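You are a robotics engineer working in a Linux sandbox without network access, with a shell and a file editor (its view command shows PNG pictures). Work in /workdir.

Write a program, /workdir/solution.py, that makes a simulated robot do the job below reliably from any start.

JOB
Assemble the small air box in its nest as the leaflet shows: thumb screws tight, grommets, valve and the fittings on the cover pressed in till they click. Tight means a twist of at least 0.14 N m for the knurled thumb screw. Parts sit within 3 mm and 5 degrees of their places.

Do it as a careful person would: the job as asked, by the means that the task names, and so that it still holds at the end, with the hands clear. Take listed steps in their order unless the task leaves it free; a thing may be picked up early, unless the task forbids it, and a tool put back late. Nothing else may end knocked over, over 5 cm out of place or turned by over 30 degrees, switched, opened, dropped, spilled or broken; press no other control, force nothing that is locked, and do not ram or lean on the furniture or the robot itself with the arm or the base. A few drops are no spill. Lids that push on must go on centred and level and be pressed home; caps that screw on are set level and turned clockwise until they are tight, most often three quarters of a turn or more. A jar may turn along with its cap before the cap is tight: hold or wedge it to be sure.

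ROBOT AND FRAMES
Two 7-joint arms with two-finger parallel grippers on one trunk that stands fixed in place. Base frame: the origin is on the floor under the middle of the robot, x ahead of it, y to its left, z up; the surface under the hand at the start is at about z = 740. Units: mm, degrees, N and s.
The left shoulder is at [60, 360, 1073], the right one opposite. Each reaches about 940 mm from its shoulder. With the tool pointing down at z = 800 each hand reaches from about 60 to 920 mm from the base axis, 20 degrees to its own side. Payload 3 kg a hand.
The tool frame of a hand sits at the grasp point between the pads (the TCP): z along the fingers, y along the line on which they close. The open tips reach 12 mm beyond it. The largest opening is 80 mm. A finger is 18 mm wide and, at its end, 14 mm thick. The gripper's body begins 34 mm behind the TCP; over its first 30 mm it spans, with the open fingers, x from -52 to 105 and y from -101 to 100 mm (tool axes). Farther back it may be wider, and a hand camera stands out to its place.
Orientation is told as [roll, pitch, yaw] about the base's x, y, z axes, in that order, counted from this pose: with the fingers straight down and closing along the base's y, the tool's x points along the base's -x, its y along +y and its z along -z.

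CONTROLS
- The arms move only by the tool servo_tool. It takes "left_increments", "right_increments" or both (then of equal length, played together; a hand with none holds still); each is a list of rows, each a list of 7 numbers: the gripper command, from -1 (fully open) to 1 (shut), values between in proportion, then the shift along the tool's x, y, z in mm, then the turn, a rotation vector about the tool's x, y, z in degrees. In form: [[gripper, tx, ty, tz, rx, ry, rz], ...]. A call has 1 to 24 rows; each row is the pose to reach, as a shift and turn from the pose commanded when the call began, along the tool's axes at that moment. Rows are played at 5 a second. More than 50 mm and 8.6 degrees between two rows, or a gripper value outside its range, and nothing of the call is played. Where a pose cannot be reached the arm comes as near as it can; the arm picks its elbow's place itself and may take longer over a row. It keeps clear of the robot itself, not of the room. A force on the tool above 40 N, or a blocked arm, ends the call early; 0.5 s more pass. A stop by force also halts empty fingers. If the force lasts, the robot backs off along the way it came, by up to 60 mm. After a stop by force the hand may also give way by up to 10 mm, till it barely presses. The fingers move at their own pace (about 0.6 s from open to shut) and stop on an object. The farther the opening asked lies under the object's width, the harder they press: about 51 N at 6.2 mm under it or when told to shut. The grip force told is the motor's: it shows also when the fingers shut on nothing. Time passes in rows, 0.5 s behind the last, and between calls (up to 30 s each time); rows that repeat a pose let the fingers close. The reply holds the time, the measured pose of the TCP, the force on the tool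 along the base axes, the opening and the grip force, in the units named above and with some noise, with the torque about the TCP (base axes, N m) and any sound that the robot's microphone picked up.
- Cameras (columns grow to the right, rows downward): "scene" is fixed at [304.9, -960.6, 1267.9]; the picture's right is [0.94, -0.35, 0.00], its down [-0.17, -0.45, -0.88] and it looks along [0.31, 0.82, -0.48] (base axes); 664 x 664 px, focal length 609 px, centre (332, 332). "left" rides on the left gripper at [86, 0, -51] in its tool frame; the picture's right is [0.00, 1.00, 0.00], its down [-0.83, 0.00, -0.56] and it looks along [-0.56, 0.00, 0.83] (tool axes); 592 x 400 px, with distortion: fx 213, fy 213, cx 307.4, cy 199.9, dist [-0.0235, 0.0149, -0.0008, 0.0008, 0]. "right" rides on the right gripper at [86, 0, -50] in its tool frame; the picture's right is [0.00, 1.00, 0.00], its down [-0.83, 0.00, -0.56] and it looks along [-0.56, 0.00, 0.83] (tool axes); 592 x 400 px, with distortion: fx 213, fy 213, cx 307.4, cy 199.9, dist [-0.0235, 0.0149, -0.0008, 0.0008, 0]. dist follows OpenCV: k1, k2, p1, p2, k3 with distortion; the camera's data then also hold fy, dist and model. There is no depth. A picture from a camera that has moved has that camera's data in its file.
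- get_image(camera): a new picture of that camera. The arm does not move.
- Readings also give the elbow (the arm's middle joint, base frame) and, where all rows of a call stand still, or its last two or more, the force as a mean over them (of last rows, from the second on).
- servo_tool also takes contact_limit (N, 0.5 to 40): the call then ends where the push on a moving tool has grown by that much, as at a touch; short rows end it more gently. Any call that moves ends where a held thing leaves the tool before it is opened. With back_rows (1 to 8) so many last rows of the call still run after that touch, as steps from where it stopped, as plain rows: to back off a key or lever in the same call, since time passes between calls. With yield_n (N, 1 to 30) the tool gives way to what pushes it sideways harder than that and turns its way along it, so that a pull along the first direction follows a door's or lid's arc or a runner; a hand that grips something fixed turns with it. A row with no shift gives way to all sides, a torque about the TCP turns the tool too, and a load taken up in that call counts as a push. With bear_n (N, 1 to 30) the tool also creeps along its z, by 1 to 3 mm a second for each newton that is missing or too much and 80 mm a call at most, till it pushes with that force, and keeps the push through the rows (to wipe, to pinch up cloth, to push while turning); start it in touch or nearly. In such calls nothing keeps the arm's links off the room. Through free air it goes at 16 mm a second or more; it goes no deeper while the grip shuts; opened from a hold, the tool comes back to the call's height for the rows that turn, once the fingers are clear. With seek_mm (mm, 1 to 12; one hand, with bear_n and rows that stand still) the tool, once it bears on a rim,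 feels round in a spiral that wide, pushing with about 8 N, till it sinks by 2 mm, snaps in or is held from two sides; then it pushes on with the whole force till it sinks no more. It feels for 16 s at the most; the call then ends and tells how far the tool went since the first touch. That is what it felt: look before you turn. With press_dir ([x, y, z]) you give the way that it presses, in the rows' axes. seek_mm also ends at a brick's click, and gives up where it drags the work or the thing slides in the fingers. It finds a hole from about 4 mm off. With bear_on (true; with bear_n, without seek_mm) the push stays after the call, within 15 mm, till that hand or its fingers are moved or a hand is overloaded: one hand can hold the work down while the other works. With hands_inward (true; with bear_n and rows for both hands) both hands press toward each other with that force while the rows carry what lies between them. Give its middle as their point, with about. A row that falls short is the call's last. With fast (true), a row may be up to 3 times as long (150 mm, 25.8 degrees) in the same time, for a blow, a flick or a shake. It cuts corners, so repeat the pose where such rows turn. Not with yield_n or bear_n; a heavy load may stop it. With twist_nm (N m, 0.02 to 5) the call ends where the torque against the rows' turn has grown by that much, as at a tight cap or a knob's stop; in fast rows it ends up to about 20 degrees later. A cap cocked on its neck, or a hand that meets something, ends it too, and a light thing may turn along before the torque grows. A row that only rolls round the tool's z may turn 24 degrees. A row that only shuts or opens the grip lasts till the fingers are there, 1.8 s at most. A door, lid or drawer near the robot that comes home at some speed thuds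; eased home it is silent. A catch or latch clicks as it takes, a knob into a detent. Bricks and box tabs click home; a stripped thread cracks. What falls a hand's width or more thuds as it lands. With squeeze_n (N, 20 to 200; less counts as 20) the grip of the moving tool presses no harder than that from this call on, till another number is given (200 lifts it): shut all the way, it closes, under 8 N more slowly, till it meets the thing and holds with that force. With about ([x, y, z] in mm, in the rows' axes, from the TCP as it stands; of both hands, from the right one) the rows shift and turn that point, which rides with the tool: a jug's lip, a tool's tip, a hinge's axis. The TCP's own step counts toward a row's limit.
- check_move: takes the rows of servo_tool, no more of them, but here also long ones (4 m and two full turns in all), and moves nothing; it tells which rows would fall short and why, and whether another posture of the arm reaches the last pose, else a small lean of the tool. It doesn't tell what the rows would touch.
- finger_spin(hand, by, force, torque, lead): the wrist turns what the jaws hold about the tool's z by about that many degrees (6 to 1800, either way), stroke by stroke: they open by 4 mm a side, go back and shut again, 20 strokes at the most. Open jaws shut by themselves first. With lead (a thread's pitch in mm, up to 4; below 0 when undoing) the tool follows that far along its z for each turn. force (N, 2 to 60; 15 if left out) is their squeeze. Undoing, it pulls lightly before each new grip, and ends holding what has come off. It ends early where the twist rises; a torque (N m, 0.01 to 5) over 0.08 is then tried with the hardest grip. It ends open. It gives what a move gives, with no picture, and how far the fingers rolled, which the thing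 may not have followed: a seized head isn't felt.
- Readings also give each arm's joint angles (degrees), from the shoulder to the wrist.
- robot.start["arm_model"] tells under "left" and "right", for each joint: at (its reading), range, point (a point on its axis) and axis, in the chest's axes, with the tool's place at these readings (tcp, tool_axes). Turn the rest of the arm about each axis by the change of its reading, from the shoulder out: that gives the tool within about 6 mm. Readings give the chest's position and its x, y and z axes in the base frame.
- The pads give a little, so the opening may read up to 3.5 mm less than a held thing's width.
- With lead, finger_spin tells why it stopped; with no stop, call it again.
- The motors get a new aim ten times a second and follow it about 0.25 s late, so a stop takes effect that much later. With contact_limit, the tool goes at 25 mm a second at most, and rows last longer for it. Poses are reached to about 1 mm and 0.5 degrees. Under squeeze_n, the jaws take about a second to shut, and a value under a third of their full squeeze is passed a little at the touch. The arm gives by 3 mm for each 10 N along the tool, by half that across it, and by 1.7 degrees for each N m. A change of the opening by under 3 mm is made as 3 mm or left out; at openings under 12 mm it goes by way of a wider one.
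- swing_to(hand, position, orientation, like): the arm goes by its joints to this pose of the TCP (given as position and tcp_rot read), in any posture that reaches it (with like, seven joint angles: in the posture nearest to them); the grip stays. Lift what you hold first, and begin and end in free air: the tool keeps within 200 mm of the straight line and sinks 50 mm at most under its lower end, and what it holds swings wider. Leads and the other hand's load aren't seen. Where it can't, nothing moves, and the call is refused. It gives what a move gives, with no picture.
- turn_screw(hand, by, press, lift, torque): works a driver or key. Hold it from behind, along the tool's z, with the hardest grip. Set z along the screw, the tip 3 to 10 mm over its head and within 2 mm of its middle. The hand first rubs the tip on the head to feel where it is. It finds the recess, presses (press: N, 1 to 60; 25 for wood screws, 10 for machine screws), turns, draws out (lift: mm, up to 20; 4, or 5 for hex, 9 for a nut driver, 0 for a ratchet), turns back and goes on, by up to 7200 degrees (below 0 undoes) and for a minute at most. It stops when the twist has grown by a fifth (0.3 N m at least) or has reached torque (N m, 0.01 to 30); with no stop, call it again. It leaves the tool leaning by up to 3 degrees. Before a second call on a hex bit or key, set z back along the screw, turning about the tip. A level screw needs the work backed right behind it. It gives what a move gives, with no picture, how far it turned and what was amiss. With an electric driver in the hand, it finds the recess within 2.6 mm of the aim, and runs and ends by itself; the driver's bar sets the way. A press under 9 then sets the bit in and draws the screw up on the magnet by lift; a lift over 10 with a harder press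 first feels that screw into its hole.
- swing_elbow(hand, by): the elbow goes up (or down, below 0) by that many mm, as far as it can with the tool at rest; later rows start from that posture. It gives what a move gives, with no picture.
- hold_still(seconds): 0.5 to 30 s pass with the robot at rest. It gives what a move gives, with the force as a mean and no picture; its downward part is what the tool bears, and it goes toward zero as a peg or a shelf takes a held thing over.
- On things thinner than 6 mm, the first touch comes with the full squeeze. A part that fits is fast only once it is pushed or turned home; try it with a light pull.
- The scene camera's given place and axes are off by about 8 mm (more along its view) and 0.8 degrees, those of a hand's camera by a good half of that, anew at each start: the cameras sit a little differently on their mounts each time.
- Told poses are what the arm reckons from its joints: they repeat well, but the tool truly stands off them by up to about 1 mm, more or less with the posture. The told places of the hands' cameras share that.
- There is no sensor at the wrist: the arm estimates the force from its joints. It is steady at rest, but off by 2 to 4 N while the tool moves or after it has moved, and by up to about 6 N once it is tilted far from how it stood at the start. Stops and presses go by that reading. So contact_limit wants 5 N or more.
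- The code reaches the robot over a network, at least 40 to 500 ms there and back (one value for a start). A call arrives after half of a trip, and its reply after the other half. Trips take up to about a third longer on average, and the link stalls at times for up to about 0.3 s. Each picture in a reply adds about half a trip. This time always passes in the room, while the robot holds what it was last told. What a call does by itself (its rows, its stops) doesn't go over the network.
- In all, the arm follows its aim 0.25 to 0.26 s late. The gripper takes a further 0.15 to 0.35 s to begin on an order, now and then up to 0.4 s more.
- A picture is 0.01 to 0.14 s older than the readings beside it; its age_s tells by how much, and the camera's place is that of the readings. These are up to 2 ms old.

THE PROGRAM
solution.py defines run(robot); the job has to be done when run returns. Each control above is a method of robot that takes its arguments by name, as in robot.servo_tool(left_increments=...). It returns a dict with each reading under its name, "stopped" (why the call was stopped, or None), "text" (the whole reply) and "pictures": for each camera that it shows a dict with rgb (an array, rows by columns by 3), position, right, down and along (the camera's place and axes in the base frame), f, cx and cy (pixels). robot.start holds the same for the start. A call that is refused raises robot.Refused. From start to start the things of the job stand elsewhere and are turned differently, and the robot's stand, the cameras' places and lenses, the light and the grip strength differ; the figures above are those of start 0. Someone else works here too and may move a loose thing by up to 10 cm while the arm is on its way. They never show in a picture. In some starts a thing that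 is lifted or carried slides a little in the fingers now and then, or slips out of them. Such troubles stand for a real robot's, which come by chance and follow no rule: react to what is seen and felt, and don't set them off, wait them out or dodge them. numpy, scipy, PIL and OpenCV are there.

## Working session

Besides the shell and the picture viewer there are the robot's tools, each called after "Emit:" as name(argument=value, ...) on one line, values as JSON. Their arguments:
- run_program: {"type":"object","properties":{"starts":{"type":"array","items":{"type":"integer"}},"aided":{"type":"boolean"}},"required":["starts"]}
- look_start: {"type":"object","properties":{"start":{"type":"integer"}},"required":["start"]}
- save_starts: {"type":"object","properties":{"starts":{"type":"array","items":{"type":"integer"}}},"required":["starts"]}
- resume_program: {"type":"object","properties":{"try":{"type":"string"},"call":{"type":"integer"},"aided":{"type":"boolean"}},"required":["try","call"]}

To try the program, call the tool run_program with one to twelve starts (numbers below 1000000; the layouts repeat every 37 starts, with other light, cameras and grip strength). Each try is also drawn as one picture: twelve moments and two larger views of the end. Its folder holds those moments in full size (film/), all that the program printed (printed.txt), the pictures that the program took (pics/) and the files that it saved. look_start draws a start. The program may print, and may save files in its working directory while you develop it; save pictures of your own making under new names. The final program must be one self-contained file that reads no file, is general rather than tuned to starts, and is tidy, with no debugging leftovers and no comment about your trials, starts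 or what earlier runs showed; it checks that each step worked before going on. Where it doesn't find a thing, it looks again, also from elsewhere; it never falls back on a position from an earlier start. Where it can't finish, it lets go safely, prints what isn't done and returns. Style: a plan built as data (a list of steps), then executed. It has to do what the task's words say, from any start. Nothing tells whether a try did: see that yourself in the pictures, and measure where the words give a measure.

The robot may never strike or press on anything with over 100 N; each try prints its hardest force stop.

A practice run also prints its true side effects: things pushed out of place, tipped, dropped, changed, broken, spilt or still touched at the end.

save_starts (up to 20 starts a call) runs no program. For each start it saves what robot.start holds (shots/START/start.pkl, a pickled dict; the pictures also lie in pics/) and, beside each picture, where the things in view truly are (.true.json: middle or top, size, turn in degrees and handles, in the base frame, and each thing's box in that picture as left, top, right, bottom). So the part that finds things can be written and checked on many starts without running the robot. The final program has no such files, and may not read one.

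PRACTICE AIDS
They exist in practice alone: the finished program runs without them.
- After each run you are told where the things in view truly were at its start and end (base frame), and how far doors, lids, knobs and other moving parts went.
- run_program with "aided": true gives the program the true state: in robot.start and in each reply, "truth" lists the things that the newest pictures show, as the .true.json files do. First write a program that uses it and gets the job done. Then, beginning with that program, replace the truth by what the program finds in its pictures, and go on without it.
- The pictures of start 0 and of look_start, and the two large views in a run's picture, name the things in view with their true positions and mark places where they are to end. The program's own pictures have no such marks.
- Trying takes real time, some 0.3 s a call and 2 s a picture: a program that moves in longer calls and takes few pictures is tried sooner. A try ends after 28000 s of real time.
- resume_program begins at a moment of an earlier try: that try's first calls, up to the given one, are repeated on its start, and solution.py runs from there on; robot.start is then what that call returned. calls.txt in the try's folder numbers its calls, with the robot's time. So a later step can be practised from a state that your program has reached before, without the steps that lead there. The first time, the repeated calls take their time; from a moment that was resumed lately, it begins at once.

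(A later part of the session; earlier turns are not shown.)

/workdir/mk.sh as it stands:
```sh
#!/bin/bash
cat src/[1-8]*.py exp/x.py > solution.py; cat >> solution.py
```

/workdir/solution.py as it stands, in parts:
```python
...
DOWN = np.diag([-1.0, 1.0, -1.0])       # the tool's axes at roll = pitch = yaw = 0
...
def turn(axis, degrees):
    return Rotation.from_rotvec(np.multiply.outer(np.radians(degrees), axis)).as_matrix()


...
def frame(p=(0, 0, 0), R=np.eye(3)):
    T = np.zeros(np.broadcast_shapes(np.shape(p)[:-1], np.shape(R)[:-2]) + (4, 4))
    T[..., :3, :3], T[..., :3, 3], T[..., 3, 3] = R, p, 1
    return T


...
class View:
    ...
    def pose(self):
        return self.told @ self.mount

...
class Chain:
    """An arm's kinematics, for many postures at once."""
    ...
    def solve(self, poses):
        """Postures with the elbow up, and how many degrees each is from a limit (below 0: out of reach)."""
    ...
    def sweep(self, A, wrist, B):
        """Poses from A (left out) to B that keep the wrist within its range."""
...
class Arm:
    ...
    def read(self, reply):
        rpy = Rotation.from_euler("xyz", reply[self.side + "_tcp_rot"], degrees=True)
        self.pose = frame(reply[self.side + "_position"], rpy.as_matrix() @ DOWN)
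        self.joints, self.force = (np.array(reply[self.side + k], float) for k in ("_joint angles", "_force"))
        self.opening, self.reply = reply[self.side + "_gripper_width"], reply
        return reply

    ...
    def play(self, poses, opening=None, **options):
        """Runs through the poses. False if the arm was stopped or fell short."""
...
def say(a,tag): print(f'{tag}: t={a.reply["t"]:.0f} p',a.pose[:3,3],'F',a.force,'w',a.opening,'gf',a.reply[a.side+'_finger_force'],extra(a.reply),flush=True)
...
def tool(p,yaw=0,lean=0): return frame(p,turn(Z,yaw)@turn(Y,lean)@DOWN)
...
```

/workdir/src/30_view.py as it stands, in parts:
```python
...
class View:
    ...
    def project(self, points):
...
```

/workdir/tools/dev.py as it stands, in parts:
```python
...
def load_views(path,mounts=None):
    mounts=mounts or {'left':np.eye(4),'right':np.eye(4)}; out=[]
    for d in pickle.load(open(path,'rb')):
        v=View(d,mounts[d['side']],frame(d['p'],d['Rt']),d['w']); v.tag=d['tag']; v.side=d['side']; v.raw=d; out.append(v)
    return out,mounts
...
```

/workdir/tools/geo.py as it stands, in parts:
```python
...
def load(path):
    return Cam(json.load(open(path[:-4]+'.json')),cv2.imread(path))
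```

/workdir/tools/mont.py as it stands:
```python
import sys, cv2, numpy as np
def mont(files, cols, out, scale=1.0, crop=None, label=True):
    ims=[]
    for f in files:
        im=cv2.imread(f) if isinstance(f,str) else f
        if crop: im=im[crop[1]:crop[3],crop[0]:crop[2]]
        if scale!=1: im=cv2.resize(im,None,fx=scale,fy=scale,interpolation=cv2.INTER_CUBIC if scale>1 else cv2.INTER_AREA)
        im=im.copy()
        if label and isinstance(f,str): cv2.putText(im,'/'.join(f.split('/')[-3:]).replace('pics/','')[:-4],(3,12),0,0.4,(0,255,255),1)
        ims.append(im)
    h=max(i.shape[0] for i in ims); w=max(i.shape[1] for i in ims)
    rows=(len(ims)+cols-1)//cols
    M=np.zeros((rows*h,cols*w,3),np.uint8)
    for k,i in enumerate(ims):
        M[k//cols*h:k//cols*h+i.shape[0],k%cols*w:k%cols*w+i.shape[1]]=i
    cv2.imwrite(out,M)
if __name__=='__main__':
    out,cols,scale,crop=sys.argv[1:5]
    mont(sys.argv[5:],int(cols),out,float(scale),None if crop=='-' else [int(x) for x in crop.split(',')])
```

Emit:
resume_program(try="014_start0", call=227, aided=true)

```text
start 0: the program ran to its end; ended at 616 s after 131 calls; force stops 0; side effects: none; picture: runs/017_start0/film.png
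truly, at the start (base frame, mm): water baffle middle [625.0, -568.0, 751.0], turned -74.0 degrees; support grid middle [715.0, 354.0, 744.0], turned -97.0 degrees; small filter element middle [417.0, 272.0, 758.0], turned -96.0 degrees; small air box cover middle [539.0, -384.0, 769.0], turned 116.0 degrees; brass bush middle [491.0, -80.0, 752.0], turned 118.0 degrees; brass bush middle [933.0, -365.0, 752.0], turned 106.0 degrees; brass bush middle [645.0, -215.0, 752.0], turned 102.0 degrees; flow straightener middle [809.0, -306.0, 766.0], turned -20.0 degrees; mounting grommet middle [715.0, 353.0, 758.0], turned -49.0 degrees; mounting grommet middle [523.0, 140.0, 749.0], turned 106.0 degrees; mounting grommet middle [818.0, -208.0, 759.0], turned 173.0 degrees; knurled thumb screw middle [592.0, 156.0, 748.0], turned -2.0 degrees; knurled thumb screw middle [537.0, 214.0, 748.0], turned 150.0 degrees; knurled thumb screw middle [715.0, -87.0, 751.0], turned 80.0 degrees; knurled thumb screw middle [798.0, -122.0, 765.0], turned -90.0 degrees; drain valve middle [625.0, 108.0, 749.0], turned -91.0 degrees
truly, at the end (base frame, mm): small filter element middle [610.0, -51.0, 802.0], turned -90.0 degrees; small air box cover middle [610.0, -51.0, 832.0], turned -91.0 degrees; brass bush middle [577.0, 68.0, 771.0], turned -5.0 degrees; brass bush middle [933.0, -365.0, 752.0], turned 106.0 degrees; brass bush middle [645.0, -215.0, 752.0], turned 102.0 degrees; flow straightener middle [809.0, -306.0, 766.0], turned -20.0 degrees; mounting grommet middle [575.0, -168.0, 766.0], turned 131.0 degrees; mounting grommet middle [577.0, 68.0, 766.0], turned 112.0 degrees; mounting grommet middle [818.0, -208.0, 759.0], turned 173.0 degrees; knurled thumb screw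 middle [592.0, 156.0, 748.0], turned -2.0 degrees; knurled thumb screw middle [537.0, 214.0, 748.0], turned 151.0 degrees; knurled thumb screw middle [715.0, -87.0, 751.0], turned 80.0 degrees; knurled thumb screw middle [687.0, -121.0, 819.0], turned 47.0 degrees; blanking bung middle [748.0, -321.0, 764.0], turned -155.0 degrees; air temperature sensor middle [786.0, -248.0, 755.0], turned -90.0 degrees; breather elbow middle [885.0, -409.0, 748.0], turned -125.0 degrees
open 0.09 [(79.0, 819.0)]
shut 0.15 [(79.0, 819.0)]
6:6 0.21 0.12  [] [(79.0, 819.0)] [ 0.4 -1.4  1.7] 20.2
12:12 0.18 0.03  [] [(74.0, 819.0)] [-0.8  0.1  0.9] 20.2
18:18 0.24 0.06  [] [(69.0, 819.0)] [ 0.6 -1.8  0.6] 20.4
24:24 0.25 0.05  [] [(64.0, 819.0)] [ 1.1 -0.5  2.5] 20.4
30:29 0.38 0.14  [] [(59.0, 819.0)] [ 0.3 -0.1  1.8] 20.4
36:36 0.37 0.2  [] [(56.0, 819.0)] [0.8 0.4 1.1] 20.4
42:42 0.42 0.29  [] [(55.0, 819.0)] [ 0.7 -0.4  1.9] 20.6
48:48 0.28 0.19  [] [(55.0, 819.0)] [0.4 1.1 0.7] 20.7
54:54 0.01 -0.05  [] [(55.0, 819.0)] [ 0.5 -0.2  1.5] 20.4
60:60 0.12 0.06  [] [(54.0, 819.0)] [ 1.4 -0.7  0.8] 20.2
66:65 0.36 0.1  [] [(53.0, 819.0)] [ 0.2 -0.1  1.1] 20.4
72:71 0.27 0.1  [] [(52.0, 819.0)] [-0.3 -0.2  1.2] 20.4
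78:78 0.15 0.05  [] [(51.0, 819.0)] [ 0.4 -0.6  1.1] 20.7
84:84 0.03 -0.03  [] [(51.0, 819.0)] [ 0.  -0.4  1.1] 20.5
90:90 -0.1 -0.15  [] [(51.0, 819.0)] [-0.3  0.1  1.4] 20.4
96:95 0.2 0.11  [] [(51.0, 819.0)] [-0.1 -1.1  1.5] 20.2
102:101 0.36 0.1  [] [(49.0, 819.0)] [-0.1 -1.5  1.4] 20.4
108:108 0.16 0.05  [] [(49.0, 819.0)] [ 0.  -0.3  0.6] 20.5
114:114 -0.04 -0.09  [] [(48.0, 819.0)] [ 0.9 -0.2  1.6] 20.7
120:120 0.04 -0.11  [] [(48.0, 819.0)] [0.6 0.  2.7] 20.4
126:126 -0.03 -0.09  [] [(48.0, 819.0)] [-0.2 -0.2  1.3] 20.2
132:131 0.4 0.12  [] [(47.0, 819.0)] [-0.5 -0.9  2.9] 20.4
open 0.0 [(47.0, 819.0)]
```

```bash
cd /workdir; df -h /workdir | tail -1
cat > exp/survey.py <<'E'
def camera_at(p,yaw,lean):
    R=turn(Z,yaw)@turn(Y,lean)@DOWN; return frame(np.array(p,float)-R@[86,0,-50],R)
def stations(s):
    out=[camera_at((x,s*y,945),0,15) for k,y in enumerate((560,400,240,80)) for x in (370,500,630,750)[::1 if k%2==0 else -1]]
    for yaw in((60,-30,-120,-200) if s>0 else (-60,30,120,200)):
        d=turn(Z,yaw)@X; out.append(camera_at(np.array([585,-50,950])-60*d,yaw,10))
    return out
def run(robot):
    L,R=Arm(robot,'left'),Arm(robot,'right'); out=[]
    park=lambda a,s:a.play(a.chain.sweep(a.pose,a.joints[6],tool((380,s*520,1000))),80)
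    park(L,1)
    for a,s in((R,-1),(L,1)):
        for T in stations(s):
            ok=a.play(a.chain.sweep(a.pose,a.joints[6],T)+[T],80)
            if not ok: say(a,'short')
            r=robot.get_image(camera=a.side); d=dict(r['pictures'][a.side]); d.update(p=a.pose[:3,3],Rt=a.pose[:3,:3],q=a.joints,w=a.opening,side=a.side,tag='',truth=r.get('truth')); out.append(d)
        park(a,s)
    pickle.dump(out,open('views.pkl','wb')); pickle.dump({k:v for k,v in robot.start.items() if k!='pictures'},open('start.pkl','wb'))
E
./mk.sh < exp/survey.py; python3 - <<'E'
exec(open('/workdir/solution.py').read())
s=pickle.load(open('/workdir/shots/0/start.pkl','rb'))
for side,k in(('left',1),('right',-1)): print(Chain(s,side).solve(np.array(stations(k)))[1])
E
```

```text
/dev/vda        252G  1.8G   80G   3% /
[32.8 57.9 54.3 -1.  -1.  61.3 50.6 24.9 27.5 53.  59.7 -1.  -1.  44.6 65.2 40.4 32.7 56.2 64.8 52.1]
[32.8 57.9 54.3 -1.  -1.  61.3 50.6 24.9 27.6 53.  59.7 -1.  -1.  44.5 65.3 40.4 41.7 67.7 60.8 43.3]
```

```bash
cd /workdir; sed -i 's/camera_at((x,s\*y,945),0,15) for k,y in enumerate((560,400,240,80)) for x in (370,500,630,750)/camera_at((x,s*y,945),0,15 if x<700 else 0) for k,y in enumerate((560,400,240,80)) for x in (370,490,610,720)/' exp/survey.py; ./mk.sh < exp/survey.py; python3 - <<'E'
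exec(open('/workdir/solution.py').read())
s=pickle.load(open('/workdir/shots/0/start.pkl','rb'))
for side,k in(('left',1),('right',-1)): print(Chain(s,side).solve(np.array(stations(k)))[1])
E
```

```text
[32.8 55.8 59.9 34.4 45.9 64.7 48.4 24.9 27.5 50.9 63.1 42.4 18.  51.7 63.1 40.4 32.7 56.2 64.8 52.1]
[32.8 55.8 59.9 34.5 45.9 64.7 48.5 24.9 27.6 50.9 63.1 42.3 17.7 51.6 63.1 40.4 41.7 67.7 60.8 43.3]
```

Emit:
run_program(starts=[0,1,2,3], aided=true)

```text
start 0: the program ran to its end; ended at 108 s after 85 calls; force stops 0; side effects: none; picture: runs/018_start0/film.png
truly, at the start (base frame, mm): water baffle middle [625.0, -568.0, 751.0], turned -74.0 degrees; support grid middle [715.0, 354.0, 744.0], turned -97.0 degrees; small filter element middle [417.0, 272.0, 758.0], turned -96.0 degrees; small air box cover middle [539.0, -384.0, 769.0], turned 116.0 degrees; brass bush middle [491.0, -80.0, 752.0], turned 118.0 degrees; brass bush middle [933.0, -365.0, 752.0], turned 106.0 degrees; brass bush middle [645.0, -215.0, 752.0], turned 102.0 degrees; flow straightener middle [809.0, -306.0, 766.0], turned -20.0 degrees; mounting grommet middle [715.0, 353.0, 758.0], turned -49.0 degrees; mounting grommet middle [523.0, 140.0, 749.0], turned 106.0 degrees; mounting grommet middle [818.0, -208.0, 759.0], turned 173.0 degrees; knurled thumb screw middle [592.0, 156.0, 748.0], turned -2.0 degrees; knurled thumb screw middle [537.0, 214.0, 748.0], turned 150.0 degrees; knurled thumb screw middle [715.0, -87.0, 751.0], turned 80.0 degrees; knurled thumb screw middle [798.0, -122.0, 765.0], turned -90.0 degrees; drain valve middle [625.0, 108.0, 749.0], turned -91.0 degrees
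truly, at the end (base frame, mm): water baffle middle [625.0, -568.0, 751.0], turned -74.0 degrees; support grid middle [715.0, 354.0, 744.0], turned -97.0 degrees; small filter element middle [417.0, 272.0, 758.0], turned -96.0 degrees; small air box cover middle [539.0, -384.0, 769.0], turned 116.0 degrees; brass bush middle [491.0, -80.0, 752.0], turned 118.0 degrees; brass bush middle [933.0, -365.0, 752.0], turned 106.0 degrees; brass bush middle [645.0, -215.0, 752.0], turned 102.0 degrees; flow straightener middle [809.0, -306.0, 766.0], turned -20.0 degrees; mounting grommet middle [715.0, 353.0, 758.0], turned -49.0 degrees; mounting grommet middle [523.0, 140.0, 749.0], turned 106.0 degrees; mounting grommet middle [818.0, -208.0, 759.0], turned 173.0 degrees; knurled thumb screw middle [592.0, 156.0, 748.0], turned -2.0 degrees; knurled thumb screw middle [537.0, 214.0, 748.0], turned 150.0 degrees; knurled thumb screw middle [715.0, -87.0, 751.0], turned 80.0 degrees; knurled thumb screw middle [798.0, -122.0, 765.0], turned -90.0 degrees; drain valve middle [625.0, 108.0, 749.0], turned -91.0 degrees

start 1: the program ran to its end; ended at 95 s after 85 calls; force stops 0; side effects: none; picture: runs/018_start1/film.png
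truly, at the start (base frame, mm): water baffle middle [697.0, -282.0, 753.0], turned 0.0 degrees; support grid middle [642.0, 303.0, 744.0], turned -72.0 degrees; small filter element middle [447.0, 255.0, 758.0], turned 63.0 degrees; small air box cover middle [424.0, -340.0, 769.0], turned 167.0 degrees; brass bush middle [755.0, 110.0, 752.0], turned -52.0 degrees; brass bush middle [436.0, 110.0, 752.0], turned -117.0 degrees; brass bush middle [777.0, -339.0, 752.0], turned 170.0 degrees; flow straightener middle [803.0, -460.0, 753.0], turned 122.0 degrees; mounting grommet middle [612.0, 115.0, 749.0], turned 20.0 degrees; mounting grommet middle [691.0, 140.0, 749.0], turned 156.0 degrees; mounting grommet middle [702.0, -26.0, 760.0], turned -90.0 degrees; knurled thumb screw middle [748.0, 22.0, 765.0], turned -90.0 degrees; knurled thumb screw middle [773.0, 216.0, 748.0], turned -115.0 degrees; knurled thumb screw middle [673.0, -72.0, 765.0], turned -109.0 degrees; knurled thumb screw middle [888.0, -347.0, 748.0], turned -46.0 degrees; drain valve middle [669.0, 201.0, 748.0], turned 11.0 degrees
truly, at the end (base frame, mm): water baffle middle [697.0, -282.0, 753.0], turned 0.0 degrees; support grid middle [642.0, 303.0, 744.0], turned -72.0 degrees; small filter element middle [447.0, 255.0, 758.0], turned 63.0 degrees; small air box cover middle [424.0, -340.0, 769.0], turned 167.0 degrees; brass bush middle [755.0, 110.0, 752.0], turned -52.0 degrees; brass bush middle [436.0, 110.0, 752.0], turned -117.0 degrees; brass bush middle [777.0, -339.0, 752.0], turned 170.0 degrees; flow straightener middle [803.0, -460.0, 753.0], turned 122.0 degrees; mounting grommet middle [612.0, 115.0, 749.0], turned 20.0 degrees; mounting grommet middle [691.0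, 140.0, 749.0], turned 156.0 degrees; mounting grommet middle [702.0, -26.0, 760.0], turned -90.0 degrees; knurled thumb screw middle [748.0, 22.0, 765.0], turned -90.0 degrees; knurled thumb screw middle [773.0, 216.0, 748.0], turned -115.0 degrees; knurled thumb screw middle [673.0, -72.0, 765.0], turned -109.0 degrees; knurled thumb screw middle [888.0, -347.0, 748.0], turned -46.0 degrees; drain valve middle [669.0, 201.0, 748.0], turned 11.0 degrees

start 2: the program ran to its end; ended at 105 s after 85 calls; force stops 0; side effects: none; picture: runs/018_start2/film.png
truly, at the start (base frame, mm): water baffle middle [904.0, -227.0, 751.0], turned -67.0 degrees; support grid middle [755.0, 460.0, 744.0], turned -179.0 degrees; small filter element middle [505.0, 440.0, 758.0], turned 113.0 degrees; small air box cover middle [452.0, -289.0, 769.0], turned -87.0 degrees; brass bush middle [656.0, 244.0, 752.0], turned 56.0 degrees; brass bush middle [416.0, -101.0, 752.0], turned 78.0 degrees; brass bush middle [736.0, 240.0, 752.0], turned 9.0 degrees; flow straightener middle [743.0, -250.0, 766.0], turned -13.0 degrees; mounting grommet middle [810.0, 313.0, 749.0], turned -109.0 degrees; mounting grommet middle [519.0, -144.0, 749.0], turned -82.0 degrees; mounting grommet middle [724.0, -187.0, 762.0], turned -119.0 degrees; knurled thumb screw middle [748.0, 122.0, 765.0], turned -90.0 degrees; knurled thumb screw middle [612.0, -164.0, 748.0], turned 72.0 degrees; knurled thumb screw middle [700.0, 26.0, 765.0], turned -5.0 degrees; knurled thumb screw middle [892.0, -301.0, 748.0], turned 63.0 degrees; drain valve middle [702.0, 278.0, 749.0], turned 155.0 degrees
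truly, at the end (base frame, mm): support grid middle [755.0, 460.0, 744.0], turned -179.0 degrees; small filter element middle [505.0, 440.0, 758.0], turned 113.0 degrees; small air box cover middle [452.0, -289.0, 769.0], turned -87.0 degrees; brass bush middle [656.0, 244.0, 752.0], turned 56.0 degrees; brass bush middle [416.0, -101.0, 752.0], turned 78.0 degrees; brass bush middle [736.0, 240.0, 752.0], turned 9.0 degrees; flow straightener middle [743.0, -250.0, 766.0], turned -13.0 degrees; mounting grommet middle [810.0, 313.0, 749.0], turned -109.0 degrees; mounting grommet middle [519.0, -144.0, 749.0], turned -82.0 degrees; mounting grommet middle [724.0, -187.0, 762.0], turned -119.0 degrees; knurled thumb screw middle [748.0, 122.0, 765.0], turned -90.0 degrees; knurled thumb screw middle [612.0, -164.0, 748.0], turned 72.0 degrees; knurled thumb screw middle [700.0, 26.0, 765.0], turned -5.0 degrees; knurled thumb screw middle [892.0, -301.0, 748.0], turned 63.0 degrees; blanking bung middle [774.0, -392.0, 750.0], turned 0.0 degrees; air temperature sensor middle [617.0, -304.0, 749.0], turned 147.0 degrees

start 3: the program ran to its end; ended at 103 s after 85 calls; force stops 0; side effects: none; picture: runs/018_start3/film.png
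truly, at the start (base frame, mm): water baffle middle [747.0, -132.0, 753.0], turned 0.0 degrees; support grid middle [876.0, 432.0, 744.0], turned 82.0 degrees; small filter element middle [539.0, 350.0, 758.0], turned -92.0 degrees; small air box cover middle [445.0, -274.0, 769.0], turned 72.0 degrees; brass bush middle [714.0, -87.0, 752.0], turned 27.0 degrees; brass bush middle [730.0, -50.0, 755.0], turned -165.0 degrees; brass bush middle [723.0, 1.0, 755.0], turned 88.0 degrees; flow straightener middle [786.0, -278.0, 766.0], turned -38.0 degrees; mounting grommet middle [497.0, 148.0, 749.0], turned 83.0 degrees; mounting grommet middle [734.0, 357.0, 749.0], turned 44.0 degrees; mounting grommet middle [855.0, 341.0, 749.0], turned -180.0 degrees; knurled thumb screw middle [803.0, 259.0, 748.0], turned 24.0 degrees; knurled thumb screw middle [798.0, 124.0, 765.0], turned -90.0 degrees; knurled thumb screw middle [905.0, -168.0, 748.0], turned -40.0 degrees; knurled thumb screw middle [798.0, 28.0, 765.0], turned -90.0 degrees; drain valve middle [748.0, 458.0, 749.0], turned 96.0 degrees
truly, at the end (base frame, mm): water baffle middle [747.0, -132.0, 753.0], turned 0.0 degrees; support grid middle [876.0, 432.0, 744.0], turned 82.0 degrees; small filter element middle [539.0, 350.0, 758.0], turned -92.0 degrees; small air box cover middle [445.0, -274.0, 769.0], turned 72.0 degrees; brass bush middle [714.0, -87.0, 752.0], turned 27.0 degrees; brass bush middle [730.0, -50.0, 755.0], turned -165.0 degrees; brass bush middle [723.0, 1.0, 755.0], turned 88.0 degrees; flow straightener middle [786.0, -278.0, 766.0], turned -38.0 degrees; mounting grommet middle [497.0, 148.0, 749.0], turned 83.0 degrees; mounting grommet middle [855.0, 341.0, 749.0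], turned -180.0 degrees; knurled thumb screw middle [798.0, 124.0, 765.0], turned -90.0 degrees; knurled thumb screw middle [905.0, -168.0, 748.0], turned -40.0 degrees; knurled thumb screw middle [798.0, 28.0, 765.0], turned -90.0 degrees; drain valve middle [748.0, 458.0, 749.0], turned 96.0 degrees; blanking bung middle [795.0, -56.0, 750.0], turned -103.0 degrees; air temperature sensor middle [786.0, -98.0, 755.0], turned -90.0 degrees
```

```bash
cd /workdir
cat >> tools/dev.py <<'E'
def survey_path(s):
    return sorted(p[:-9]+'views.pkl' for p in glob.glob(f'/workdir/runs/*_start{s}/start.pkl'))[0]
def truth_of(V):
    out=[]
    for v in V:
        t=v.raw.get('truth') or []; t=t['things'] if isinstance(t,dict) else t
        for x in t:
            if not any(o['name']==x['name'] and np.linalg.norm(np.subtract(o['centre'],x['centre']))<4 for o in out): out.append(x)
    return out
def mosaic(V,z=740,s=0.6,box=(250,1080,-720,720)):
    xs=np.arange(box[1],box[0],-1/s); ys=np.arange(box[3],box[2],-1/s); P=np.stack([*np.meshgrid(xs,ys,indexing='ij'),np.full((len(xs),len(ys)),z)],-1)
    im=np.zeros(P.shape,'u1'); best=np.full(P.shape[:2],1e9)
    for v in V:
        uv=v.project(P).astype('f4'); d=np.where((cv2.remap(v.free,uv,None,0)>0)&((P-v.eye)@v.pose[:3,2]>20),np.linalg.norm(P-v.eye,axis=-1),1e9); m=d<best; best[m]=d[m]; im[m]=cv2.remap(v.rgb,uv,None,1)[m][:,::-1]
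    return im
E
python3 - <<'E'
import sys; sys.path.insert(0,'tools')
from dev import *
ims=[]
for s in range(4):
    V,M=load_views(survey_path(s)); T=truth_of(V); print(s,len(T))
    ims.append(mosaic(V,s=0.55))
for t in T:
    if not any(k in t['name'] for k in('screw','bush','grommet')): print(t['name'],t['centre'],t['size'],t['yaw'],t['tilt'])
mont(ims,2,'v/a.png')
E
```

```text
0 16
1 17
2 16
3 18
water baffle [747.0, -132.0, 753.0] [12.0, 112.0, 22.0] 0.0 0
support grid [876.0, 432.0, 744.0] [171.0, 111.0, 9.0] 82.0 0
small filter element [539.0, 350.0, 758.0] [186.0, 126.0, 36.0] -92.0 0
small air box cover [445.0, -274.0, 769.0] [196.0, 172.0, 58.0] 72.0 0
flow straightener [786.0, -278.0, 766.0] [39.0, 39.0, 26.0] -38.0 0
drain valve [748.0, 458.0, 749.0] [16.0, 16.0, 18.0] 96.0 0
blanking bung [795.0, -56.0, 750.0] [18.0, 18.0, 21.0] -103.0 0
air temperature sensor [786.0, -98.0, 755.0] [18.0, 40.0, 27.0] -90.0 0
```

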